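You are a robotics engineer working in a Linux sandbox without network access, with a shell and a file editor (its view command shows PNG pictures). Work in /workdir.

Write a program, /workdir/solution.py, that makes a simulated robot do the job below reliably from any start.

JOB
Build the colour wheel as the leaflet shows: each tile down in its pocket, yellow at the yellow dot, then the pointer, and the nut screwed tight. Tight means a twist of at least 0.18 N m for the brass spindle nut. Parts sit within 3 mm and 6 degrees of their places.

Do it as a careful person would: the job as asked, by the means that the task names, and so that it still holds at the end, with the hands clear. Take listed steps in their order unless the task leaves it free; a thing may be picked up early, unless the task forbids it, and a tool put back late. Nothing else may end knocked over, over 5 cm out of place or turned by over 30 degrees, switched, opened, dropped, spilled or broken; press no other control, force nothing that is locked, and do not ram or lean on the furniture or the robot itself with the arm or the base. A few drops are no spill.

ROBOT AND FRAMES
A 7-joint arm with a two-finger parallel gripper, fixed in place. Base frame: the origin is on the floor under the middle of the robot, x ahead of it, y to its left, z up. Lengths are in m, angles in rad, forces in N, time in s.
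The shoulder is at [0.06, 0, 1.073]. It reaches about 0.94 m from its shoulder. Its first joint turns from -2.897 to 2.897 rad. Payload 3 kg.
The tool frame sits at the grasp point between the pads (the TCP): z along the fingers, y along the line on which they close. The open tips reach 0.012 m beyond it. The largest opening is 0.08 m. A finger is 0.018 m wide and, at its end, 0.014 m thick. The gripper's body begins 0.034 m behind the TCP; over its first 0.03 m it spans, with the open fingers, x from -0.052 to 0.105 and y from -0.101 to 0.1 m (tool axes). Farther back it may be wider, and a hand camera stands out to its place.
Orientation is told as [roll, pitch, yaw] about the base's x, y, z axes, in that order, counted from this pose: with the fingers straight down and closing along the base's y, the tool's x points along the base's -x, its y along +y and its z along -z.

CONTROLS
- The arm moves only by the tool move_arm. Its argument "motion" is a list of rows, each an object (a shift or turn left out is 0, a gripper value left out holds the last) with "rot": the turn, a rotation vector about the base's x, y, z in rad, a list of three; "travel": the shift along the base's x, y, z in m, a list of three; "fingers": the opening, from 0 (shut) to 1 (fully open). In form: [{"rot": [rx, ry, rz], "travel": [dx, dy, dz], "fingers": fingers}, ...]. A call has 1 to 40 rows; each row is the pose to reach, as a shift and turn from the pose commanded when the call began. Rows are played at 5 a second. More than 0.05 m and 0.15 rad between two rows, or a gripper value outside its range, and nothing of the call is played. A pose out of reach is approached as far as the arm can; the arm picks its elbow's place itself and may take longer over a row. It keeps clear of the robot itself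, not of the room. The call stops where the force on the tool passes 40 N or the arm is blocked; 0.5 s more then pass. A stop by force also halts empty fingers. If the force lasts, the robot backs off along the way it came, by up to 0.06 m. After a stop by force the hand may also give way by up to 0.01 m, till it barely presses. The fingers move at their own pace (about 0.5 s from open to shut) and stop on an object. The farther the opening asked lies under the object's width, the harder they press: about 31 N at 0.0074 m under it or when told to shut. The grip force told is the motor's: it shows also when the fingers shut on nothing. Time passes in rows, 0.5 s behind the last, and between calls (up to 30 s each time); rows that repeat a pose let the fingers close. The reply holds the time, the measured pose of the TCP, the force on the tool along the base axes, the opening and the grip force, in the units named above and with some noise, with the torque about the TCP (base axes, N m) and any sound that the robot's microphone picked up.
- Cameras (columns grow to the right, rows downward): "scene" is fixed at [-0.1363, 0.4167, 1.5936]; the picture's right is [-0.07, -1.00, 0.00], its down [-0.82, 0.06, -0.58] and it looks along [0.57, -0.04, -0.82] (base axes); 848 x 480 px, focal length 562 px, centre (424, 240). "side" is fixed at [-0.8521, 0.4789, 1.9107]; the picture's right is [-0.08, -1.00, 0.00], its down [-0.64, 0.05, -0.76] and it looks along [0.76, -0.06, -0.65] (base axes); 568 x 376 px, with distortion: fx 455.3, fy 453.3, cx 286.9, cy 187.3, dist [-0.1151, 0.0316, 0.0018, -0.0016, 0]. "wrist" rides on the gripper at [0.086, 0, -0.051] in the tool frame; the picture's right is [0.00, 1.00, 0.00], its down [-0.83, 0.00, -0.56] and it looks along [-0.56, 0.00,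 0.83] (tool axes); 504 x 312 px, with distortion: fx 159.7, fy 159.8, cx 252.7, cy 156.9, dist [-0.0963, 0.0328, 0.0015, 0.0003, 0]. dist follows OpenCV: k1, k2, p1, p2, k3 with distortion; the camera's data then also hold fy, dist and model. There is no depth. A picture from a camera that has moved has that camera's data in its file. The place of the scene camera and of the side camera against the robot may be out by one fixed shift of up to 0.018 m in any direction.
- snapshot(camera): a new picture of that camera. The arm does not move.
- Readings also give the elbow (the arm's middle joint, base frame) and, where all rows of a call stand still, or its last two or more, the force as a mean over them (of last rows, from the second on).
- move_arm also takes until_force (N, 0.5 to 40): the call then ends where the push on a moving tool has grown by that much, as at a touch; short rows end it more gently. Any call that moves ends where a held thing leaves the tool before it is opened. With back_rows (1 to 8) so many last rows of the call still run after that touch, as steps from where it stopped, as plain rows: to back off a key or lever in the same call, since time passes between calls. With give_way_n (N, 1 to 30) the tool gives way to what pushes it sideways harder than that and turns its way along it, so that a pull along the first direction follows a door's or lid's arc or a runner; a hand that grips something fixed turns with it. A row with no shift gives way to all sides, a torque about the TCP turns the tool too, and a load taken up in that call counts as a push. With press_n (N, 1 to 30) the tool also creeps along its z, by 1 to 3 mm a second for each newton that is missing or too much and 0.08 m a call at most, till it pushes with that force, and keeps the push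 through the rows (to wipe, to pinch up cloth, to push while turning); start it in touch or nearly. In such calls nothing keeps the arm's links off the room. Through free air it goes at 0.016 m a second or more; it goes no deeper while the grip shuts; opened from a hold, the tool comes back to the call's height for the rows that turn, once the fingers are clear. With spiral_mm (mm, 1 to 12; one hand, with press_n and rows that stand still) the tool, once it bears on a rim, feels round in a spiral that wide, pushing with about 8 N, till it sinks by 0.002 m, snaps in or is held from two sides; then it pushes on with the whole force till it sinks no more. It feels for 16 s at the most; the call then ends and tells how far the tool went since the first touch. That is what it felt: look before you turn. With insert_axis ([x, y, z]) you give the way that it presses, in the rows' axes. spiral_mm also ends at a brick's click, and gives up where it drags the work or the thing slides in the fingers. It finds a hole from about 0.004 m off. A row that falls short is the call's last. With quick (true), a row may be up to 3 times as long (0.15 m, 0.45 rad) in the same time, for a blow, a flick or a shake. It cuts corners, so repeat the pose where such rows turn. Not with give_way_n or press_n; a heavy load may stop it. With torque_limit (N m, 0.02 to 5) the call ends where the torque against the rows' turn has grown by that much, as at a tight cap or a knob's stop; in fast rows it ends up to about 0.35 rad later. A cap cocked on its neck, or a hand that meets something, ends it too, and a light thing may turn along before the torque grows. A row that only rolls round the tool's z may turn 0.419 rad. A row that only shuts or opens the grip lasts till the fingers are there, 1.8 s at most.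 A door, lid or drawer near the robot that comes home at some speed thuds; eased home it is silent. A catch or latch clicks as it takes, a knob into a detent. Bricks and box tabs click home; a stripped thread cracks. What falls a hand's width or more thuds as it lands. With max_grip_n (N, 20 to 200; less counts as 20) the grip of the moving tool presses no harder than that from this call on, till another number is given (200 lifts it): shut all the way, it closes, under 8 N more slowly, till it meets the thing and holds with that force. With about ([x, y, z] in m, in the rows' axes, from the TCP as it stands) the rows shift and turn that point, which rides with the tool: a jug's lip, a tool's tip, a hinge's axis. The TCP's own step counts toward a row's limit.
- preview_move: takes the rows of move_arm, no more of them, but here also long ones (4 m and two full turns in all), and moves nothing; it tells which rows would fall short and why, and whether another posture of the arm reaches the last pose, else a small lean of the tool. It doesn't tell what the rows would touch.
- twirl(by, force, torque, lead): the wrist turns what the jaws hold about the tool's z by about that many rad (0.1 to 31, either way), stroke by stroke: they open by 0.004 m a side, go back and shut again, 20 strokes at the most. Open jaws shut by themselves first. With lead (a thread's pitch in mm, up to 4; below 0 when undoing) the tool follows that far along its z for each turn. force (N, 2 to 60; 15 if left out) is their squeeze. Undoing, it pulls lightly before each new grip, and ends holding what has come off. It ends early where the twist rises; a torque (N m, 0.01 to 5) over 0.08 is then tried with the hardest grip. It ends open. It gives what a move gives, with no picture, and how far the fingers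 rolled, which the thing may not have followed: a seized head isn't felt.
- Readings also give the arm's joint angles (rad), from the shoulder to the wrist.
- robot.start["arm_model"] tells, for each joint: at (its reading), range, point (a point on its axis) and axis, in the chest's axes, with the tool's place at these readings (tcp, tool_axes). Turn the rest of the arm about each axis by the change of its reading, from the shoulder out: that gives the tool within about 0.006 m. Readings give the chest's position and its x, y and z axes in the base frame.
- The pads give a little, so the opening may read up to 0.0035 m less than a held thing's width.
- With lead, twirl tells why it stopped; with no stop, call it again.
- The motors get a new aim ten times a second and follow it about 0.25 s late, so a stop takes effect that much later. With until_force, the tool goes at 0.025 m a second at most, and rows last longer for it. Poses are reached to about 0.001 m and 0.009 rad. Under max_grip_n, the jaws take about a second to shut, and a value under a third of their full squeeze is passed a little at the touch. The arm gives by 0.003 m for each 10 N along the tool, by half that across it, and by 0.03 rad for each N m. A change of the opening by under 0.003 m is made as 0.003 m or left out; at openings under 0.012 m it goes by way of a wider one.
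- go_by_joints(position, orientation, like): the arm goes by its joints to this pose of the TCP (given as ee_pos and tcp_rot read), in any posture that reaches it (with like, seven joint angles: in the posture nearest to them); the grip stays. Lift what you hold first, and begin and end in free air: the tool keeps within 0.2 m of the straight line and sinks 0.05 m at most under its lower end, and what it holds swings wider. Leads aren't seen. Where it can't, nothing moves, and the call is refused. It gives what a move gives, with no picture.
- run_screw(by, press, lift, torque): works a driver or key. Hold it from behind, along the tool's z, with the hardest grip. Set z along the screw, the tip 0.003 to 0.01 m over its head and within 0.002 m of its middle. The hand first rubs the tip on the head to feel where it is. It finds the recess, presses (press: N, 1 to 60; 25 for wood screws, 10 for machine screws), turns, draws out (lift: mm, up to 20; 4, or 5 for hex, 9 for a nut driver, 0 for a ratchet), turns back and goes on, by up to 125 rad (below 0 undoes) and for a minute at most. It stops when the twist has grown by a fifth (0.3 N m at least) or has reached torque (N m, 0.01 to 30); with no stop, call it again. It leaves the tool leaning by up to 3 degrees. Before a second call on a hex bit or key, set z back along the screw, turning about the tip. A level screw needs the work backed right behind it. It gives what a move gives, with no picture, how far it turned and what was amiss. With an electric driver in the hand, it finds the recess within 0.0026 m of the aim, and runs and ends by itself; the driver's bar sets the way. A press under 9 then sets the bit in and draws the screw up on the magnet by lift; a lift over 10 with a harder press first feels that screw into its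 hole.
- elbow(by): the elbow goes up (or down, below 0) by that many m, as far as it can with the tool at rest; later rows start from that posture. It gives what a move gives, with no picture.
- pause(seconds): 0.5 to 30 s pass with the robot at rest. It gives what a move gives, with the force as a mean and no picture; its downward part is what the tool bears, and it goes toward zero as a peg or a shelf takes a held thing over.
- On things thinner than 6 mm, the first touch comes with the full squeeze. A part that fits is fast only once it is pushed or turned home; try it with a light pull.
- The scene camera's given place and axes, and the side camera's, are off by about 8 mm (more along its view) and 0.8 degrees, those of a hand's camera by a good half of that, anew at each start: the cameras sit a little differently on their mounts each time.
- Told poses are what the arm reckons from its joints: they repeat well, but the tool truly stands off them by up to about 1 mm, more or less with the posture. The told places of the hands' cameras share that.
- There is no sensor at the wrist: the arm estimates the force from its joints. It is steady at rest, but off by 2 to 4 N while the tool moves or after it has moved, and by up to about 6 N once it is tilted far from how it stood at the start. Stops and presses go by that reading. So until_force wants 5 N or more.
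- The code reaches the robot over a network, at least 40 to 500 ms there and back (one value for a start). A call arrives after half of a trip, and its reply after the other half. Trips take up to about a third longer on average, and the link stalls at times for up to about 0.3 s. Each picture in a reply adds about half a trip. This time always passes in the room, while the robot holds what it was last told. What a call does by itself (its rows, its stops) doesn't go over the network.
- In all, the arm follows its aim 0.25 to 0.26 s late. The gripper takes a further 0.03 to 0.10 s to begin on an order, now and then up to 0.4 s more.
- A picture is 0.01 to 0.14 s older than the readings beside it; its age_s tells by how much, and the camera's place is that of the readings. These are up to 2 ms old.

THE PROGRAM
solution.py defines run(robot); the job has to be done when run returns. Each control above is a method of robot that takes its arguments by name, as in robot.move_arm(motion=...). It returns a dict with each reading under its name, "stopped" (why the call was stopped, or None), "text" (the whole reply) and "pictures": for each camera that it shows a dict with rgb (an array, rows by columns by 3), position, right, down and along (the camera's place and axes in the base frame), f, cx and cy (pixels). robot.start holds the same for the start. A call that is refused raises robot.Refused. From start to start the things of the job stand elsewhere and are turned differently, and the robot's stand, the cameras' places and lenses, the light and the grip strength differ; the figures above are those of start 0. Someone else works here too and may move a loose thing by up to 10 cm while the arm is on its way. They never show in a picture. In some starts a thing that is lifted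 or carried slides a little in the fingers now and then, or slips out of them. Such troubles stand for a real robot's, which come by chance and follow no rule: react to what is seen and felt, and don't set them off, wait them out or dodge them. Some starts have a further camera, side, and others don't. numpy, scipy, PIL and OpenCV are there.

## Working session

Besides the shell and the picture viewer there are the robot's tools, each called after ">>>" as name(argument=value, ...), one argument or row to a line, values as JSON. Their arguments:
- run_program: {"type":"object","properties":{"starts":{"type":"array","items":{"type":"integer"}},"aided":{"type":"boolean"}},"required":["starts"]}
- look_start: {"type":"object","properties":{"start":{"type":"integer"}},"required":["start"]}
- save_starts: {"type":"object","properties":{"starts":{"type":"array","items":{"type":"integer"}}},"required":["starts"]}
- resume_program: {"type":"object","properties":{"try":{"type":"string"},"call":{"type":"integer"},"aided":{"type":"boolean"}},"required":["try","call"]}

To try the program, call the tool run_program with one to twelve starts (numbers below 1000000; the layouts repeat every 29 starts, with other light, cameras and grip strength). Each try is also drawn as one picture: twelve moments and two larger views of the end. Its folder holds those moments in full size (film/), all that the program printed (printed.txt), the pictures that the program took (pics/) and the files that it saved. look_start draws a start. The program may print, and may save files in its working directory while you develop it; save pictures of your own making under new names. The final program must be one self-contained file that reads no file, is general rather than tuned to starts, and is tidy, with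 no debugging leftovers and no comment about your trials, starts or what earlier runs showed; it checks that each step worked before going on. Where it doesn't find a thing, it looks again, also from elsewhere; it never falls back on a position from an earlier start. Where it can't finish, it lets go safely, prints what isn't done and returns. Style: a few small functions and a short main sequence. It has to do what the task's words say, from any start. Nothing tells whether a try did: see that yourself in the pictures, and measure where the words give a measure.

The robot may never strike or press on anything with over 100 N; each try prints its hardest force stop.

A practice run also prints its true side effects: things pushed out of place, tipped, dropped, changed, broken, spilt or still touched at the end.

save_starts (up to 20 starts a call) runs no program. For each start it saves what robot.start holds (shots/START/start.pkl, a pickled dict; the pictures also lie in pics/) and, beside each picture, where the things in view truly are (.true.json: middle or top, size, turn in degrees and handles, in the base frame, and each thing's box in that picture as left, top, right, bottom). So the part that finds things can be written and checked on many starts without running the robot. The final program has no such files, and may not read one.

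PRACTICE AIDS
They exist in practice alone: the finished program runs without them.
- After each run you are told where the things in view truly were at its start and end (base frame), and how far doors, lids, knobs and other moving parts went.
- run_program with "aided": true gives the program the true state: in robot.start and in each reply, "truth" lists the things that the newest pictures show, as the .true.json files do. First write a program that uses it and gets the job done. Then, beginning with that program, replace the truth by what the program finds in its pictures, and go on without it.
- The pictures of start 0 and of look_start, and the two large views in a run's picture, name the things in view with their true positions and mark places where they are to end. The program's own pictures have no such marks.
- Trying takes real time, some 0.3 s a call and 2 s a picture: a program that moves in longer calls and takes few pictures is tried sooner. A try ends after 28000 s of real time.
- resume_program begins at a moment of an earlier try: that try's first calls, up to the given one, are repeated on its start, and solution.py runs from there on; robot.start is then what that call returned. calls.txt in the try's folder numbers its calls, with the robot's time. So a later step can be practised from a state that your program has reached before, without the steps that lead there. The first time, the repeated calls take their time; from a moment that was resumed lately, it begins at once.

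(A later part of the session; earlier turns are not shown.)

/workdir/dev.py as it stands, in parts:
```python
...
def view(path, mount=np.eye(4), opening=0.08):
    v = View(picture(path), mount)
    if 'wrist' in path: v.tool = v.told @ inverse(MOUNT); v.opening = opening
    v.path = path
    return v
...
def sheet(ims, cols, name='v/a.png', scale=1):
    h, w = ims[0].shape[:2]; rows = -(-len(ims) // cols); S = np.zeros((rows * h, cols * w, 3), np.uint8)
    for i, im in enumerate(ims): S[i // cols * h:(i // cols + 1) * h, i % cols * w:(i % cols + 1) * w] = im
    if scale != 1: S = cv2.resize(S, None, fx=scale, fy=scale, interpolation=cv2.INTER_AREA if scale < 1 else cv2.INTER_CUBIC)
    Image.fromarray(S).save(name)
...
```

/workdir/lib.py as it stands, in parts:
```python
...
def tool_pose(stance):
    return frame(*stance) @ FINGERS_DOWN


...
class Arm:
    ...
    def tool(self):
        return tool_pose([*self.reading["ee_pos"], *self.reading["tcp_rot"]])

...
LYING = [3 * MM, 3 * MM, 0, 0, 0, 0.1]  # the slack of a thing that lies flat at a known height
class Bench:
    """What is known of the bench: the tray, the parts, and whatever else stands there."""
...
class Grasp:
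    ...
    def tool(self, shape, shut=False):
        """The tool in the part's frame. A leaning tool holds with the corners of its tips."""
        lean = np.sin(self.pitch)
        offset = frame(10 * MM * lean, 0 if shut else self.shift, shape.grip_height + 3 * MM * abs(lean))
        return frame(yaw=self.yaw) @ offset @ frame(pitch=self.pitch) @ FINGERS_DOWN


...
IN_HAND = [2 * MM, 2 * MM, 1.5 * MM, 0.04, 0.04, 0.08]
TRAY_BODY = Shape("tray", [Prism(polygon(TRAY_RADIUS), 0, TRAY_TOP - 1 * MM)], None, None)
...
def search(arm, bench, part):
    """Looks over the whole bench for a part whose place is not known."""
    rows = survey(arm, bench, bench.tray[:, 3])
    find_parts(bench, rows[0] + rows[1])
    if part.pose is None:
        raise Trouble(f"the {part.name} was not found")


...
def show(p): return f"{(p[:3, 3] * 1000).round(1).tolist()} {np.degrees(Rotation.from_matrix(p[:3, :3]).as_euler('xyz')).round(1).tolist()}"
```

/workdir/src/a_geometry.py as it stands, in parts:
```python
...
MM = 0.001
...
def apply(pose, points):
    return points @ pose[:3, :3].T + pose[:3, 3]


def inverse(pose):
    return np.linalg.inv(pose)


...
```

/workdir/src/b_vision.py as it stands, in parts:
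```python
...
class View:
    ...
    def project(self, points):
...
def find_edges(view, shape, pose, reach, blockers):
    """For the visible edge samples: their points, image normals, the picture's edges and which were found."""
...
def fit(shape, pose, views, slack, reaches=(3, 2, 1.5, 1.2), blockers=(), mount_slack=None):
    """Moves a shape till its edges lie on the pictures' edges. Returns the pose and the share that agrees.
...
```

```bash
cd /workdir; cat > lg.sh <<'EOF'
# usage: lg.sh run from to : compact log
sed -n "/^#$2 /,/^#$3 /p" runs/$1/log.txt | sed -e 's/ q=\[[^]]*\]//' -e 's/np.float64//g' -e 's/move_arm/mv/' | cut -c1-${4:-190}
EOF
grep -n -E "EXPLORED|PLAN|PICKED|TROUBLE|home\?|END|SPOT" runs/009_start17/log.txt | sed 's/np.float64//g' | cut -c1-220; sh lg.sh 009_start17 40 80
```

```text
51:EXPLORED tray [508.8, 368.7, 740.6] [0.0, 0.0, 45.7] mount [3.2, -1.9, -1.0] [0.1, 0.3, -0.6] missing ['yellow kite tile', 'red kite tile', 'orange triangle tile', 'violet triangle tile', 'green triangle tile', 'yello
52:PLAN blue kite tile [534.3, 140.0, 740.6] [0.0, 0.0, 127.7] Grasp(yaw=(0.0), pitch=0, shift=0) 1.7s
68:PICKED blue kite tile Grasp(yaw=(0.0), pitch=0, shift=0) w=0.0126
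79:TROUBLE the blue kite tile stuck 5.3 mm above its seat
92:  home? blue kite tile agreement 0.67 miss [-0.4, -0.5, -0.6] [0.8, 0.3, 0.7]
132:TROUBLE the yellow kite tile was not found
173:TROUBLE the yellow kite tile was not found
214:TROUBLE the yellow kite tile was not found
255:TROUBLE the yellow kite tile was not found
296:TROUBLE the yellow kite tile was not found
299:END real 281s cpu 146s
#40 snap wrist
#41 mv 14  t=46.8 p=[0.4886, 0.3564, 0.9001] r=[0.0, 0.396, 0.689] F=[0.1, -1.0, -0.1] w=0.0  
#42 snap wrist
#43 mv 14  t=50.5 p=[0.4805, 0.3494, 0.8998] r=[0.002, 0.001, -0.81] F=[-0.7, -1.7, -0.8] w=0.0  
#44 snap wrist
  fit tray ag=1.00 d=[3.2, -3.6, 0.6] [0.0, 0.0, 0.7]
  seen ring 7.0s [298.0, 407.0] q=0.52 hsv=[246.32, 0.45, 0.66]
  seen nut 2.9s [452.0, 212.0] q=0.56 hsv=[38.71, 0.77, 0.47]
  seen kite 5.4s [534.0, 140.0] q=0.54 hsv=[215.71, 0.71, 0.8]
  seen triangle 6.2s 
  seen pointer 4.2s 
EXPLORED tray [508.8, 368.7, 740.6] [0.0, 0.0, 45.7] mount [3.2, -1.9, -1.0] [0.1, 0.3, -0.6] missing ['yellow kite tile', 'red kite tile', 'orange triangle tile', 'violet triangle tile', 'g
PLAN blue kite tile [534.3, 140.0, 740.6] [0.0, 0.0, 127.7] Grasp(yaw=(0.0), pitch=0, shift=0) 1.7s
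#45 mv 11  t=83.5 p=[0.508, 0.2453, 0.9002] r=[0.003, 0.0, 0.712] F=[0.1, 0.4, -1.3] w=0.036  
#46 mv 11  t=86.2 p=[0.5347, 0.1399, 0.8999] r=[-0.002, 0.0, 2.236] F=[-1.5, 0.8, -0.4] w=0.036  
#47 mv 2  t=87.2 p=[0.5346, 0.1396, 0.8296] r=[-0.002, 0.001, 2.231] F=[0.1, -0.4, 2.1] w=0.036  
#48 snap wrist
  fit kite ag=0.98 d=[-0.5, 1.3, 0.0] [0.0, 0.0, 0.6]
  fit kite ag=0.17 d=[-0.5, 0.3, 0.0] [0.0, 0.0, -0.5]
  fit kite ag=0.23 d=[-0.2, -0.8, 0.0] [0.0, 0.0, -4.1]
  fit kite ag=0.23 d=[-0.2, -0.8, 0.0] [0.0, 0.0, -4.1]
  fit kite ag=0.23 d=[-0.2, -0.8, 0.0] [0.0, 0.0, -4.1]
  fit kite ag=0.23 d=[-0.2, -0.8, 0.0] [0.0, 0.0, -4.1]
  seen kite 0.2s [533.0, 140.0] q=0.92 hsv=[217.58, 0.6, 0.92]
#49 mv 1  t=88.3 p=[0.5325, 0.1403, 0.8146] r=[-0.002, 0.001, 2.231] F=[0.2, 0.1, 0.5] w=0.036  
#50 mv 2 {'until_force': 8} t=90.7 p=[0.5322, 0.1397, 0.7691] r=[-0.002, 0.001, 2.231] F=[-1.6, -0.1, -0.9] w=0.036  
#51 mv 1  t=91.7 p=[0.5322, 0.1397, 0.769] r=[-0.002, 0.001, 2.231] F=[-1.6, -0.1, -1.0] w=0.0126  
#52 mv 3  t=92.9 p=[0.5326, 0.1393, 0.829] r=[0.0, 0.001, 2.231] F=[0.6, -0.4, -1.7] w=0.0126  
PICKED blue kite tile Grasp(yaw=(0.0), pitch=0, shift=0) w=0.0126
#53 mv 5  t=94.7 p=[0.4593, 0.3193, 0.831] r=[-0.002, 0.001, 2.231] F=[-1.0, 1.3, -0.6] w=0.0126  
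#54 mv 5  t=96.3 p=[0.4589, 0.3182, 0.8306] r=[0.0, 0.003, 2.881] F=[-0.8, 1.0, 0.9] w=0.0126  
#55 mv 2  t=97.3 p=[0.4794, 0.3761, 0.8309] r=[0.001, 0.003, 2.883] F=[0.0, -0.9, -0.3] w=0.0126  
#56 mv 1  t=98.1 p=[0.4794, 0.376, 0.8308] r=[0.0, 0.003, 2.881] F=[0.1, -0.7, -0.4] w=0.0126  
#57 snap wrist
  fit kite ag=0.72 d=[0.6, -0.2, -0.6] [-1.0, -0.4, -0.2]
  fit tray ag=0.99 d=[0.2, 0.3, 0.0] [0.0, 0.0, -0.0]
#58 mv 1  t=99.1 p=[0.4796, 0.376, 0.8281] r=[0.017, 0.007, 2.89] F=[-0.2, -0.6, 0.1] w=0.0126  
#59 mv 2  t=100.1 p=[0.4801, 0.3768, 0.8055] r=[0.017, 0.007, 2.892] F=[0.1, 0.2, 0.3] w=0.0126  
#60 mv 6 {'until_force': 8} t=101.9 p=[0.4799, 0.3769, 0.7971] r=[0.015, 0.007, 2.892] F=[-1.3, 1.2, 2.6] w=0.0126 STOP stopped in row 6: the force on the tool changed by as much as was aske
TROUBLE the blue kite tile stuck 5.3 mm above its seat
#61 mv 2  t=102.9 p=[0.4796, 0.3766, 0.8296] r=[0.017, 0.007, 2.89] F=[-0.7, 0.5, -1.2] w=0.0126  
#62 mv 1  t=103.7 p=[0.4794, 0.3764, 0.8316] r=[0.017, 0.007, 2.89] F=[-0.9, 0.6, -0.9] w=0.0126  
#63 snap wrist
  fit kite ag=0.81 d=[-0.6, -0.3, -0.1] [0.0, 1.4, 0.4]
  fit tray ag=1.00 d=[0.3, 0.4, 0.0] [0.0, 0.0, -0.0]
#64 mv 1  t=104.7 p=[0.4796, 0.3765, 0.8291] r=[0.012, -0.013, 2.882] F=[0.3, 1.5, 1.1] w=0.0126  
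#65 mv 2  t=105.7 p=[0.4795, 0.3765, 0.8053] r=[0.012, -0.013, 2.883] F=[-1.1, -0.5, -0.1] w=0.0126  
#66 mv 6 {'until_force': 8} t=107.5 p=[0.4799, 0.3768, 0.7913] r=[0.01, -0.013, 2.882] F=[-1.6, -1.0, 4.3] w=0.0126  
#67 mv 1  t=108.5 p=[0.4797, 0.3764, 0.7899] r=[0.01, -0.013, 2.882] F=[-0.7, -0.3, 0.3] w=0.0224  
#68 mv 3  t=109.7 p=[0.479, 0.3758, 0.8301] r=[0.01, -0.013, 2.882] F=[0.2, -0.5, -0.2] w=0.0224  
#69 snap wrist
  fit kite ag=0.67 d=[-0.4, -0.5, -0.6] [0.8, 0.3, 0.7]
  home? blue kite tile agreement 0.67 miss [-0.4, -0.5, -0.6] [0.8, 0.3, 0.7]
#70 mv 7  t=112.0 p=[0.4788, 0.3758, 1.0808] r=[0.014, -0.012, 2.882] F=[-0.1, 0.8, -0.2] w=0.0  
#71 mv 15  t=115.7 p=[0.1622, 0.4798, 1.0807] r=[-0.002, 0.501, 1.355] F=[-0.3, -0.3, -0.9] w=0.0  
#72 mv 1  t=116.5 p=[0.1627, 0.4797, 1.0806] r=[0.0, 0.501, 1.356] F=[-0.3, 0.1, -1.0] w=0.0  
#73 mv 1  t=117.3 p=[0.1627, 0.4797, 1.0806] r=[0.0, 0.501, 1.356] F=[-0.4, 0.1, -1.0] w=0.0  
#74 snap wrist
#75 mv 3  t=119.4 p=[0.2656, 0.4453, 1.0809] r=[0.0, 0.501, 1.138] F=[0.7, 0.7, 0.6] w=0.0  
#76 snap wrist
#77 mv 3  t=120.8 p=[0.3601, 0.3882, 1.0806] r=[0.002, 0.501, 0.911] F=[0.8, 0.9, -0.4] w=0.0  
#78 snap wrist
#79 mv 3  t=122.2 p=[0.4382, 0.3116, 1.0804] r=[0.002, 0.502, 0.686] F=[0.7, -0.3, 1.4] w=0.0  
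#80 snap wrist
```

```bash
cd /workdir; cat >> dev.py <<'EOF'
def overlay(v, shape, pose, blockers=(), half=55, up=5, reach=1.2, centre=None, dots=True):
    c = v.project(apply(pose, np.array([0, 0, 0.012]))) if centre is None else np.array(centre, float)
    M = np.array([[up, 0, up * (half - c[0])], [0, up, up * (half - c[1])]])
    im = cv2.warpAffine(v.rgb, M, (2 * half * up, 2 * half * up), flags=cv2.INTER_CUBIC)
    if dots:
        pts, normals, edge, found = find_edges(v, shape, pose, reach, blockers)
        px = v.project(apply(pose, pts)); miss = ((px - edge) * normals).sum(1)
        for p, m, f in zip(px, miss, found):
            q = (M @ np.r_[p, 1]).round().astype(int)
            cv2.circle(im, tuple(map(int, q)), 2, (0, 255, 0) if f and abs(m) < 0.6 else (255, 0, 0) if f else (255, 255, 255), -1)
    return im
def run_state(run):
    tray, mount, others, poses = pickle.load(open(f'runs/{run}/bench.pkl', 'rb'))
    b = Bench(); b.tray = tray; b.others = others
    for p in b.parts: p.pose = poses[p.name]
    return b, mount
def call_view(run, n, mount, opening): return view(f'runs/{run}/pics/{n:03d}_wrist.png', mount, opening)
EOF
cat > t23.py <<'EOF'
from dev import *
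run='009_start17'; b,m=run_state(run); p=b.parts[2]; sh=p.shape
v=call_view(run,48,m,0.036); pose,ag=fit(sh,p.pose,[v],LYING); print(show(pose),ag); ims=[overlay(v,sh,pose)]
grip=inverse(tool_pose([0.5322,0.1397,0.769,-0.002,0.001,2.231]))@pose
for n in (57,63):
    v=call_view(run,n,m,0.0126); q,ag=fit(sh,v.tool@grip,[v],IN_HAND,(5,3,2,1.5,1.2)); print(show(inverse(v.tool@grip)@q),ag); ims.append(overlay(v,sh,q))
v=call_view(run,69,m,0.0224); q,ag=fit(sh,b.tray@p.seat,[v],[1 * MM, 1 * MM, 1.5 * MM, 0.04, 0.04, 0.05],blockers=[(TRAY_BODY,b.tray)]); ims.append(overlay(v,sh,q,[(TRAY_BODY,b.tray)]))
sheet(ims,2)
EOF
rm -f v/a.png; python3 t23.py
```

```text
Traceback (most recent call last):
  File "/workdir/t23.py", line 3, in <module>
    v=call_view(run,48,m,0.036); pose,ag=fit(sh,p.pose,[v],LYING); print(show(pose),ag); ims=[overlay(v,sh,pose)]
  File "/workdir/dev.py", line 41, in call_view
    def call_view(run, n, mount, opening): return view(f'runs/{run}/pics/{n:03d}_wrist.png', mount, opening)
                                                  ~~~~^^^^^^^^^^^^^^^^^^^^^^^^^^^^^^^^^^^^^^^^^^^^^^^^^^^^^^
  File "/workdir/dev.py", line 10, in view
    v = View(picture(path), mount)
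             ~~~~~~~^^^^^^
  File "/workdir/dev.py", line 6, in picture
    d = json.load(open(path[:-4] + '.json')); d['rgb'] = np.array(Image.open(path).convert('RGB'))
                  ~~~~^^^^^^^^^^^^^^^^^^^^^
FileNotFoundError: [Errno 2] No such file or directory: 'runs/009_start17/pics/048_wrist.json'
```

```bash
cd /workdir; ls runs/009_start17/pics | grep png | tr '\n' ' '; grep -c snap runs/009_start17/log.txt; grep snap runs/009_start17/log.txt | cut -d' ' -f1 | tr '\n' ' '; ls runs/009_start17
```

```text
000_scene.png 000_side.png 000_wrist.png 001_scene.png 007_wrist.png 009_wrist.png 011_wrist.png 014_wrist.png 016_wrist.png 018_wrist.png 020_wrist.png 026_wrist.png 029_wrist.png 031_wrist.png 033_wrist.png 035_wrist.png 038_wrist.png 040_wrist.png 044_wrist.png 046_wrist.png 049_wrist.png 051_wrist.png 056_wrist.png 067_wrist.png 074_wrist.png 081_wrist.png 087_wrist.png 089_wrist.png 091_wrist.png 094_wrist.png 096_wrist.png 098_wrist.png 100_wrist.png 106_wrist.png 108_wrist.png 111_wrist.png 113_wrist.png 115_wrist.png 117_wrist.png 119_wrist.png 126_wrist.png 129_wrist.png 131_wrist.png 133_wrist.png 135_wrist.png 137_wrist.png 139_wrist.png 145_wrist.png 147_wrist.png 149_wrist.png 151_wrist.png 154_wrist.png 156_wrist.png 158_wrist.png 165_wrist.png 167_wrist.png 169_wrist.png 172_wrist.png 174_wrist.png 176_wrist.png 178_wrist.png 184_wrist.png 186_wrist.png 188_wrist.png 190_wrist.png 192_wrist.png 194_wrist.png 196_wrist.png 203_wrist.png 205_wrist.png 207_wrist.png 209_wrist.png 211_wrist.png 213_wrist.png 216_wrist.png 221_wrist.png 223_wrist.png 225_wrist.png 227_wrist.png 229_wrist.png 232_wrist.png 234_wrist.png 241_wrist.png 243_wrist.png 245_wrist.png 247_wrist.png 249_wrist.png 251_wrist.png 253_wrist.png 259_wrist.png 261_wrist.png 263_wrist.png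 265_wrist.png 267_wrist.png 269_wrist.png 271_wrist.png 93
#1 #6 #8 #10 #12 #14 #16 #18 #23 #25 #27 #29 #31 #33 #35 #38 #40 #42 #44 #48 #57 #63 #69 #74 #76 #78 #80 #82 #84 #86 #91 #93 #95 #97 #99 #101 #103 #109 #111 #113 #115 #117 #119 #121 #126 #128 #130 #132 #134 #136 #138 #144 #146 #148 #150 #152 #154 #156 #161 #163 #165 #167 #169 #171 #173 #179 #181 #183 #185 #187 #189 #191 #196 #198 #200 #202 #204 #206 #208 #214 #216 #218 #220 #222 #224 #226 #231 #233 #235 #237 #239 #241 #243 bench.pkl
calls.txt
film
film.png
log.txt
pics
printed.txt
solution.py
```

```bash
cd /workdir; python3 - <<'EOF'
s=open('dev.py').read()
s=s[:s.index('def call_view')]+'''def call_view(run, n, mount, opening=None):
    import re
    snaps = []; w = 0
    for l in open(f'runs/{run}/log.txt'):
        if l[0] == '#' and ' w=' in l: w = float(re.search(r' w=([-\\d.e]+)', l)[1])
        if l[0] == '#' and 'snap wrist' in l: snaps.append((int(l.split()[0][1:]), w))
    files = sorted(glob.glob(f'runs/{run}/pics/*_wrist.png'), key=lambda f: int(os.path.basename(f).split('_')[0]))[1:]
    i = [s[0] for s in snaps].index(n)
    return view(files[i], mount, snaps[i][1] if opening is None else opening)
def survey_views(run, mount):
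    return [view(f, mount, 0) for f in sorted(glob.glob(f'runs/{run}/pics/*_wrist.png'), key=lambda f: int(os.path.basename(f).split('_')[0]))[1:19]]
'''
open('dev.py','w').write(s)
EOF
rm -f v/a.png; python3 t23.py
```

```text
[532.6, 139.7, 740.6] [0.0, 0.0, 128.1] 0.991869918699187
[0.3, 0.4, -0.6] [-0.8, -0.2, -0.1] 0.7297297297297297
[-0.2, 0.4, -0.4] [-0.6, 1.4, 0.4] 0.8082191780821918
```

```bash
cd /workdir; ls; wc -l src/*; cat src/a_geometry.py
```

```text
cal0.npy
cal1.npy
cal_0.pkl
cal_21.pkl
cal_22.pkl
cal_26.pkl
dev.py
edge.py
exp1.py
exp_head.py
final.py
frames.pkl
geo.py
lg.sh
lib.py
mk.sh
o1.txt
o2.txt
pics
room21.pkl
runs
sheet.py
shots
solution.py
src
start0
t1.py
t10.py
t11.py
t12.py
t13.py
t14.py
t15.py
t16.py
t17.py
t18.py
t19.py
t2.py
t20.py
t21.py
t22.py
t23.py
t3.py
t4.py
t5.py
t6.py
t7.py
t8.py
t9.py
v
  231 src/a_geometry.py
  239 src/b_vision.py
  153 src/c_arm.py
  143 src/d_bench.py
  116 src/e_plan.py
  189 src/f_work.py
   46 src/z_debug.py
 1117 total
"""Builds the colour wheel: kites, triangles, ring tiles, then the pointer and the nut.

Things are found by matching their outlines in the pictures and are then measured by fitting
their edges. Poses are 4x4 matrices. A stance is the tool's [x, y, z, roll, pitch, yaw], with
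the yaw unwrapped so that it also tells how far the wrist is wound.
"""
import itertools
from dataclasses import dataclass

import cv2
import numpy as np
from scipy.ndimage import binary_erosion, binary_opening
from scipy.optimize import linear_sum_assignment
from scipy.spatial import Delaunay, cKDTree
from scipy.spatial.transform import Rotation

MM = 0.001
DEG = np.pi / 180
UP = np.array([0.0, 0.0, 1.0])
BENCH_HEIGHT = 0.74  # a first guess only: the hand camera measures it


class Trouble(Exception):
    """A step did not work out."""


# ---------------------------------------------------------------- geometry

def frame(x=0.0, y=0.0, z=0.0, roll=0.0, pitch=0.0, yaw=0.0):
    pose = np.eye(4)
    pose[:3, :3] = Rotation.from_euler("xyz", [roll, pitch, yaw]).as_matrix()
    pose[:3, 3] = x, y, z
    return pose


def apply(pose, points):
    return points @ pose[:3, :3].T + pose[:3, 3]


def inverse(pose):
    return np.linalg.inv(pose)


def heading(pose):
    return np.arctan2(pose[1, 0], pose[0, 0])


def tilt(pose):
    return np.arccos(np.clip(pose[2, 2], -1, 1))


def wrap(angle, period=2 * np.pi):
    return (angle + period / 2) % period - period / 2


def distance(a, b):
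    """The horizontal distance between two poses."""
    return np.linalg.norm(a[:2, 3] - b[:2, 3])


def unit(vectors):
    return vectors / (np.linalg.norm(vectors, axis=-1, keepdims=True) + 1e-12)


def turned(outline, angle):
    return outline @ frame(yaw=angle)[:2, :2].T


def polygon(radius, sides=24, phase=0.0):
    angles = phase + np.arange(sides) * 2 * np.pi / sides
    return radius * np.c_[np.cos(angles), np.sin(angles)]


def mirrored(*corners_mm):
    """The anticlockwise outline whose left half has these corners."""
    half = np.array(corners_mm, float) * MM
    return np.r_[half * [1, -1], half[::-1][half[::-1, 1] > 0]]


def side_lines(outline):
    """Outward normals and offsets of the sides of an anticlockwise outline."""
    along = np.roll(outline, -1, 0) - outline
    normals = unit(np.c_[along[:, 1], -along[:, 0]])
    return normals, (normals * outline).sum(1)


def inset(outline, margin):
    normals, offsets = side_lines(outline)
    return np.array([np.linalg.solve(normals[[i - 1, i]], offsets[[i - 1, i]] - margin)
                     for i in range(len(outline))])


def rim(outline, z, rise=0.0, wall=False, spacing=2 * MM):
    """Edge samples round an outline: rows of point, face normal, face height and wall flag.

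    The face runs `rise` up from the edge. A wall is a pocket's side: it looks inward and is dark.
    """
    rows = []
    for start, end, normal in zip(outline, np.roll(outline, -1, 0), side_lines(outline)[0]):
        count = max(1, int(np.linalg.norm(end - start) / spacing) - 1)
        for share in np.arange(1, count + 1) / (count + 1):
            rows.append([*(start + share * (end - start)), z, *(-normal if wall else normal), 0, rise, wall])
    return np.array(rows)


class Prism:
    """An upright convex solid."""

    def __init__(self, outline, low, high):
        self.outline, self.low, self.high = outline, low, high
        normals, offsets = side_lines(outline)
        self.normals = np.r_[np.c_[normals, np.zeros(len(outline))], [UP, -UP]]
        self.offsets = np.r_[offsets, high, -low]

    def edges(self):
        height = self.high - self.low
        return np.r_[rim(self.outline, self.high, -height), rim(self.outline, self.low, height)]

    def corners(self):
        return np.array([[x, y, z] for x, y in self.outline for z in (self.low, self.high)])

    def hides(self, points, eye, margin=-0.05 * MM):
        """Which lines of sight from the points to the eye pass through the solid."""
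        room = self.offsets + margin - points @ self.normals.T
        rate = (eye - points) @ self.normals.T + 1e-12
        enter = np.where(rate < 0, room / rate, 0).max(1)
        leave = np.where(rate > 0, room / rate, 1).min(1)
        return np.maximum(enter, 0) < leave


# ---------------------------------------------------------------- the kit

TILE_TOP, KNOB_TOP, TILE_PLAY = 12 * MM, 27.8 * MM, 0.7 * MM
TRAY_RADIUS, TRAY_TOP, POCKET_FLOOR = 120.7 * MM, 29.2 * MM, 22.2 * MM
SPINDLE_SHOULDER, SPINDLE_TOP = 53.6 * MM, 81 * MM
HUB_TOP, NUT_TOP, THREAD_PITCH_MM = 16.6 * MM, 15.6 * MM, 1.25

# Each pocket as it lies along the tray's x axis, and how far out its tile's knob stands.
POCKETS = {"kite": (mirrored((9.4, 13.4), (18.3, 28.8), (62.6, 3.2)), 30.3 * MM),
           "triangle": (mirrored((36.9, 45.6), (43.0, 45.6), (69.4, 0)), 48.5 * MM),
           "ring": (mirrored((72.4, 17.9), (109.0, 27.7), (112.1, 9.7)), 93.3 * MM)}

# Colour: its hue, and its place on the wheel in degrees anticlockwise from the yellow dot.
COLOURS = {"yellow": (57, 0), "lime": (84, 30), "green": (135, 60), "teal": (182, 90),
           "blue": (215, 120), "indigo": (243, 150), "violet": (273, 180), "magenta": (322, 210),
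           "red": (355, 240), "vermilion": (8, 270), "orange": (23, 300), "amber": (41, 330)}
BRASS_HUE = 42
PRIMARIES, SECONDARIES = ("yellow", "red", "blue"), ("orange", "violet", "green")
TERTIARIES = ("amber", "vermilion", "magenta", "indigo", "teal", "lime")


@dataclass(eq=False)
class Shape:
    """A kind of thing, with its origin on the bench under its knob or hole."""
    kind: str
    solids: list
    edges: np.ndarray
    key: np.ndarray  # the edge samples at one height by which it is recognised from above
    symmetry: int = 1
    flats: int = 0  # the faces of what the fingers hold; 0 if that is round
    grip_width: float = 12.5 * MM
    grip_height: float = KNOB_TOP

    def corners(self):
        return np.vstack([solid.corners() for solid in self.solids])


def tile_shape(kind, square_knob=False):
    pocket, knob_radius = POCKETS[kind]
    body = Prism(inset(pocket, TILE_PLAY) - [knob_radius, 0], 1.7 * MM, TILE_TOP)
    knob = Prism(polygon(8.4 * MM, 4, 45 * DEG) if square_knob else polygon(6.7 * MM, 16), TILE_TOP, KNOB_TOP)
    return Shape(kind, [body, knob], np.r_[body.edges(), knob.edges()], rim(body.outline, TILE_TOP),
                 flats=4 if square_knob else 0, grip_width=(11.6 if square_knob else 12.5) * MM,
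                 grip_height=(29 if kind == "kite" else 27) * MM)  # over a kite the hand has to clear the spindle


def pointer_shape():
    hub = Prism(polygon(10.9 * MM), 0, HUB_TOP)
    arm = mirrored((9.5, 5.9), (40, 5.9), (54.6, 0))
    arms = [Prism(turned(arm, k * 120 * DEG), 0.8 * MM, 3 * MM) for k in range(3)]
    key = np.vstack([rim(a.outline, a.high) for a in arms])
    key = key[np.hypot(key[:, 0], key[:, 1]) > 14 * MM]
    edges = np.vstack([hub.edges(), key, rim(polygon(4.3 * MM, 12), HUB_TOP)])
    return Shape("pointer", [hub, *arms], edges, key, 3, 0, 20.5 * MM, 18 * MM)


def nut_shape():
    body = Prism(polygon(15.05 * MM, 12, 15 * DEG), 4.7 * MM, NUT_TOP)
    hole = rim(polygon(4.1 * MM, 12), NUT_TOP)
    return Shape("nut", [body], np.r_[body.edges(), hole], np.r_[rim(body.outline, NUT_TOP), hole],
                 12, 12, 28.4 * MM, 17 * MM)


def tray_shape(open_pockets):
    """The tray with the walls of the given pockets, each a kind and an angle."""
    depth, outer = TRAY_TOP - POCKET_FLOOR, rim(polygon(TRAY_RADIUS, 120), TRAY_TOP, spacing=4 * MM)
    edges = [outer]
    for kind, angle in open_pockets:
        outline = turned(POCKETS[kind][0], angle)
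        edges += [rim(outline, TRAY_TOP, -depth, True, 4 * MM), rim(outline, POCKET_FLOOR, depth, True, 4 * MM)]
    edges = np.vstack(edges)
    spindle = [Prism(polygon(6.5 * MM, 12), TRAY_TOP, SPINDLE_SHOULDER),
               Prism(polygon(4 * MM, 12), SPINDLE_SHOULDER, SPINDLE_TOP)]
    return Shape("tray", spindle, edges, edges[edges[:, 2] == TRAY_TOP], 3)


@dataclass(eq=False)
class Part:
    name: str
    shape: Shape
    seat: np.ndarray  # where it belongs, in the tray's frame
    step: int  # the step of the leaflet that adds it
    hue: float = None
    pose: np.ndarray = None  # where it was last seen; None while it is not known
    seated: bool = False


def parts_list():
    """All parts, in the leaflet's order."""
    groups = [("kite", PRIMARIES), ("triangle", SECONDARIES),
              ("ring", PRIMARIES + SECONDARIES), ("ring", TERTIARIES)]
    parts = []
    for step, (kind, colours) in enumerate(groups):
        shape = tile_shape(kind, colours == TERTIARIES)
        for colour in colours:
            hue, angle = COLOURS[colour]
            seat = frame(yaw=angle * DEG) @ frame(POCKETS[kind][1], 0, POCKET_FLOOR)
            parts.append(Part(f"{colour} {kind} tile", shape, seat, step, hue))
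    return parts + [Part("pointer", pointer_shape(), frame(z=SPINDLE_SHOULDER), 4),
                    Part("nut", nut_shape(), frame(z=SPINDLE_SHOULDER + HUB_TOP), 5, BRASS_HUE)]
```

```bash
cd /workdir; cat src/b_vision.py
```

```text
# ---------------------------------------------------------------- pictures

LOW_THING = 45 * MM  # the hand's body passes over things that are lower than this


class View:
    """One picture with its camera. `mount` corrects the told pose of that camera."""

    def __init__(self, picture, mount=np.eye(4), tool=None, opening=0.0):
        self.rgb, self.tool = picture["rgb"], tool
        self.focus = np.array([picture["f"], picture.get("fy", picture["f"])])
        self.centre = np.array([picture["cx"], picture["cy"]])
        self.lens = np.asarray(picture.get("dist", np.zeros(5)), float)
        self.told = np.eye(4)
        axes = np.c_[picture["right"], picture["down"], picture["along"]]
        self.told[:3, :3], self.told[:3, 3] = Rotation.from_matrix(axes).as_matrix(), picture["position"]
        self.remount(mount)
        self.smooth = cv2.GaussianBlur(cv2.cvtColor(self.rgb.astype(np.float32), cv2.COLOR_RGB2YCrCb), (0, 0), 0.5)
        self.opening = opening

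    def remount(self, mount):
        self.pose = self.told @ mount
        self.eye = self.pose[:3, 3]
        self.unblocked = None

    def project(self, points):
        local = (points - self.eye) @ self.pose[:3, :3]
        depth = np.maximum(local[..., 2], 1e-4)
        x, y = np.clip(local[..., 0] / depth, -2.5, 2.5), np.clip(local[..., 1] / depth, -2.5, 2.5)
        k1, k2, p1, p2, k3 = self.lens
        r2 = x * x + y * y
        gain = 1 + r2 * (k1 + r2 * (k2 + r2 * k3))
        return self.centre + self.focus * np.stack([x * gain + 2 * p1 * x * y + p2 * (r2 + 2 * x * x),
                                                    y * gain + 2 * p2 * x * y + p1 * (r2 + 2 * y * y)], -1)

    def shows(self, pixels):
        """Which pixels lie in the picture and beside the fingers."""
        if self.unblocked is None:
            self.unblocked = np.pad(np.ones(np.subtract(self.rgb.shape[:2], 8), np.uint8), 4)
            for piece in [] if self.tool is None else finger_pieces(self.opening):
                hull = cv2.convexHull(self.project(apply(self.tool, piece)).round().astype(np.int32))
                cv2.fillConvexPoly(self.unblocked, hull, 0)
            self.unblocked = cv2.erode(self.unblocked, np.ones((5, 5), np.uint8))
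        index = np.clip(pixels.round().astype(int), 0, np.array(self.rgb.shape[1::-1]) - 1)
        return self.unblocked[index[..., 1], index[..., 0]] > 0


def finger_pieces(opening):
    """The corners of convex pieces that cover the hand, in the tool frame."""
    cuts = [(12, 9, 0, 14), (-8, 9, 0, 16), (-26, 11, 5, 27), (-40, 11, 0, 28)]  # z, half x, inner and outer y
    yield np.array(list(itertools.product((-24, 24), (-102, 102), (-33, -50)))) * MM
    for side, pair in itertools.product((-1, 1), zip(cuts, cuts[1:])):
        yield np.array([[x * MM, side * (opening / 2 + y * MM), z * MM]
                        for z, half, inner, outer in pair for x in (-half, half) for y in (inner, outer)])


def sample(image, pixels, method=cv2.INTER_LINEAR):
    pixels = pixels.astype(np.float32)
    return cv2.remap(image, pixels[..., 0], pixels[..., 1], method, borderMode=cv2.BORDER_REPLICATE)


def in_sight(view, shape, pose, points, blockers=()):
    """Which of a thing's points are hidden neither by itself, the fingers nor the blockers."""
    world = apply(pose, points)
    clear = view.shows(view.project(world))
    for solid in shape.solids:
        clear &= ~solid.hides(points, apply(inverse(pose), view.eye))
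    for other, other_pose in blockers:
        local = inverse(other_pose)
        for solid in other.solids:
            clear &= ~solid.hides(apply(local, world), apply(local, view.eye), 0.8 * MM)
    return clear


def find_edges(view, shape, pose, reach, blockers):
    """For the visible edge samples: their points, image normals, the picture's edges and which were found."""
    edges = shape.edges[in_sight(view, shape, pose, shape.edges[:, :3], blockers)]
    points, faces, rise, wall = edges[:, :3], edges[:, 3:6], edges[:, 6], edges[:, 7] > 0
    pixels = view.project(apply(pose, points))
    along = unit(view.project(apply(pose, points + 0.1 * MM * np.cross(UP, faces))) - pixels)
    normals = np.c_[-along[:, 1], along[:, 0]]
    width = ((view.project(apply(pose, points + rise[:, None] * UP)) - pixels) * normals).sum(1)
    facing = ((apply(inverse(pose), view.eye) - points) * faces).sum(1) > 0
    thin = abs(width) < 2.5
    keep = np.where(wall, facing & ~thin, ~(facing & thin & (rise < 0)))
    if not keep.any():
        return points[keep], normals[keep], pixels[keep], keep[keep]
    points, pixels, along, normals, width, wall = (a[keep] for a in (points, pixels, along, normals, width, wall))
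    steps = np.arange(-reach - 1, reach + 1.01, 0.25)
    across = pixels[:, None] + steps[:, None] * normals[:, None]
    profile = sum(sample(view.smooth, across + k * along[:, None], cv2.INTER_CUBIC) for k in (-0.8, 0, 0.8)) / 3
    slope, steps = profile[:, 4:] - profile[:, :-4], steps[3:-3]
    strength = np.where(wall[:, None], -slope[..., 0] * np.sign(width)[:, None], np.linalg.norm(slope, axis=2))
    before, middle, after = strength[:, :-2], strength[:, 1:-1], strength[:, 2:]
    score = ((middle >= before) & (middle > after)) * middle * np.exp(-0.5 * (steps / reach) ** 2)
    best = np.arange(len(points)), score.argmax(1)
    bend = np.minimum(before[best] - 2 * middle[best] + after[best], -1e-6)
    offset = steps[best[1]] + np.clip(0.125 * (before[best] - after[best]) / bend, -0.25, 0.25)
    return points, normals, pixels + offset[:, None] * normals, score[best] > 4


def fit(shape, pose, views, slack, reaches=(3, 2, 1.5, 1.2), blockers=(), mount_slack=None):
    """Moves a shape till its edges lie on the pictures' edges. Returns the pose and the share that agrees.

    `slack` is how far the pose may plausibly be off, as x, y, z, roll, pitch, yaw in its own frame.
    With `mount_slack`, the camera's mount is fitted too, and the views are left corrected.
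    """
    mount = inverse(views[0].told) @ views[0].pose
    slack = np.r_[slack, np.zeros(6) if mount_slack is None else mount_slack]
    free, change = np.flatnonzero(slack), np.zeros(12)

    def misses(trial):
        moved = pose @ frame(*trial[:6])
        if mount_slack is not None:
            remounted = mount @ frame(*trial[6:])
            for view in views:
                view.remount(remounted)
        return np.concatenate([((view.project(apply(moved, points)) - edge) * normals).sum(1)
                               for view, (points, normals, edge, _) in zip(views, seen)])

    for reach in reaches:
        seen = [find_edges(view, shape, pose @ frame(*change[:6]), reach, blockers) for view in views]
        found = np.concatenate([s[3] for s in seen])
        if found.sum() < 12:
            return pose, 0.0
        slopes = np.array([misses(change + 1e-5 * np.eye(12)[i]) for i in free]).T
        miss, step = misses(change), np.zeros(len(free))
        slopes = (slopes - miss[:, None]) / 1e-5
        for scale in reach * np.array([1, 0.6, 0.4, 0.3, 0.25, 0.25]):
            weights = found / (1 + ((miss + slopes @ step) / scale) ** 2) / (2 * scale) ** 2
            step = -np.linalg.solve((slopes.T * weights) @ slopes + np.diag(slack[free] ** -2.0),
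                                    (slopes.T * weights) @ miss + change[free] / slack[free] ** 2)
        change[free] += step
        miss = misses(change)
    return pose @ frame(*change[:6]), np.mean(found & (abs(miss) < 0.6))


def ground_grid(centre, half, cell, z):
    """Points on a level square; rows run along y and columns along x."""
    steps = np.arange(-half, half + cell / 2, cell)
    x, y = np.meshgrid(centre[0] + steps, centre[1] + steps)
    return np.dstack([x, y, np.full_like(x, z)])


def edge_directions(views, grid):
    """The pictures' edges as they would lie on the grid, each as a vector at twice its angle."""
    total, weight = 0, 1e-6
    for view in views:
        pixels = view.project(grid)
        image = cv2.GaussianBlur(sample(view.smooth, pixels), (0, 0), 0.7)
        slope = cv2.Sobel(image, -1, 1, 0) + 1j * cv2.Sobel(image, -1, 0, 1)
        doubled = (slope ** 2).sum(2)
        sight = view.eye - grid
        worth = view.shows(pixels) * (sight[..., 2] / (sight ** 2).sum(2)) ** 3
        total, weight = total + worth * doubled / (abs(doubled) + 30 ** 2), weight + worth
    return total / weight


def match(shape, views, centre, half, base, cell=1.5 * MM, count=1, step=5 * DEG):
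    """The `count` poses at which a shape standing at height `base` best matches the edges, with their scores."""
    size = int(np.hypot(*shape.key[:, :2].T).max() / cell) + 2
    grid = ground_grid(centre, half + size * cell, cell, base + shape.key[0, 2])
    field = edge_directions(views, grid)
    parts = [np.ascontiguousarray(p, np.float32) for p in (field.real, field.imag)]
    best = best_yaw = 0
    for yaw in np.arange(0, 2 * np.pi / shape.symmetry - 1e-6, step):
        cells = (turned(shape.key[:, :2], yaw) / cell).round().astype(int) + size
        kernel = np.zeros((2 * size + 1, 2 * size + 1), complex)
        np.add.at(kernel, (cells[:, 1], cells[:, 0]), ((shape.key[:, 3] + 1j * shape.key[:, 4]) * np.exp(1j * yaw)) ** 2)
        score = (cv2.filter2D(parts[0], -1, kernel.real) + cv2.filter2D(parts[1], -1, kernel.imag)) / len(cells)
        best_yaw, best = np.where(score > best, yaw, best_yaw), np.maximum(score, best)
    best, best_yaw, grid = (a[size:-size, size:-size].copy() for a in (best, best_yaw, grid))
    found = []
    for _ in range(count):
        peak = np.unravel_index(best.argmax(), best.shape)
        found.append((frame(*grid[peak][:2], base, yaw=best_yaw[peak]), best[peak]))
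        cv2.circle(best, (int(peak[1]), int(peak[0])), int(22 * MM / cell), 0, -1)
    return found


def colour_at(views, shape, pose, points):
    """Hue, saturation and value of some points of a thing, from the views with the least glare."""
    colours = []
    for view in views:
        clear = points[in_sight(view, shape, pose, points)]
        if len(clear) >= 4:
            colours.append(np.median(sample(view.rgb, view.project(apply(pose, clear))[None])[0], 0))
    if not colours:
        return np.zeros(3)
    colours.sort(key=lambda rgb: rgb.min() / (rgb.max() + 1))
    rgb = np.median(colours[:(len(colours) + 1) // 2], 0)
    return cv2.cvtColor(np.float32([[rgb / 255]]), cv2.COLOR_RGB2HSV)[0, 0].astype(float)


def top_colour(views, shape, pose):
    body = shape.solids[0]
    return colour_at(views, shape, pose, rim(inset(body.outline, 3 * MM), body.high)[:, :3])


def stereo(first, second, bench, cell=2.5 * MM):
    """Points that stand above the bench, from two pictures taken at one height."""
    base = second.eye - first.eye
    grid = apply(frame(*first.eye[:2], bench, yaw=np.arctan2(base[1], base[0])), ground_grid([0, 0], 0.7, cell, 0))
    pixels = [view.project(grid) for view in (first, second)]
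    shown = [view.shows(p).astype(np.uint8) for view, p in zip((first, second), pixels)]
    left, right = [np.pad(sample(view.rgb, p) * s[..., None], ((0, 0), (128, 32), (0, 0)))
                   for view, p, s in zip((first, second), pixels, shown)]
    matcher = cv2.StereoSGBM_create(-32, 160, 5, P1=300, P2=2400, disp12MaxDiff=1, uniquenessRatio=15,
                                    speckleWindowSize=30, speckleRange=2, mode=cv2.STEREO_SGBM_MODE_HH)
    shift = matcher.compute(left, right)[:, 128:-32] / 16
    inner = [cv2.erode(s, np.ones((7, 7), np.uint8), borderValue=0) > 0 for s in shown]
    rows, columns = np.nonzero(inner[0] & (shift > 1))
    shift = shift[rows, columns]
    share = (shift * cell / (np.linalg.norm(base) + shift * cell))[:, None]
    points = grid[rows, columns] * (1 - share) + first.eye * share
    return points[inner[1][rows, np.maximum(columns - shift.round().astype(int), 0)] & (points[:, 2] > bench + 20 * MM)]


def standing_things(rows_of_views, bench):
    """The points above the bench on which several pairs of pictures agree."""
    clouds = [stereo(*pair, bench) for views in rows_of_views for pair in zip(views, views[1:])]
    points = np.vstack(clouds)
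    votes = sum(np.isfinite(cKDTree(cloud).query(points, distance_upper_bound=5 * MM)[0]) for cloud in clouds)
    return points[votes >= np.where(points[:, 2] > bench + LOW_THING, 2, 3)]


def shell(points, bench, cell=6 * MM):
    """Points on the top and the sides of the solid that the given points and all below them form."""
    if not len(points):
        return points
    origin = np.r_[points[:, :2].min(0), bench]
    index = ((points - origin) / cell).round().astype(int)
    counts = np.zeros(index.max(0) + 1)
    np.add.at(counts, tuple(index.T), 1)
    solid = np.cumsum(counts[..., ::-1], 2)[..., ::-1] >= 4
    heights = np.arange(solid.shape[2]) * cell
    solid &= binary_opening(solid[..., :1], np.ones((6, 6, 1))) | (solid & (heights > LOW_THING)).any(2, keepdims=True)
    return origin + cell * np.argwhere(solid & ~binary_erosion(solid) & (heights > 20 * MM))
```

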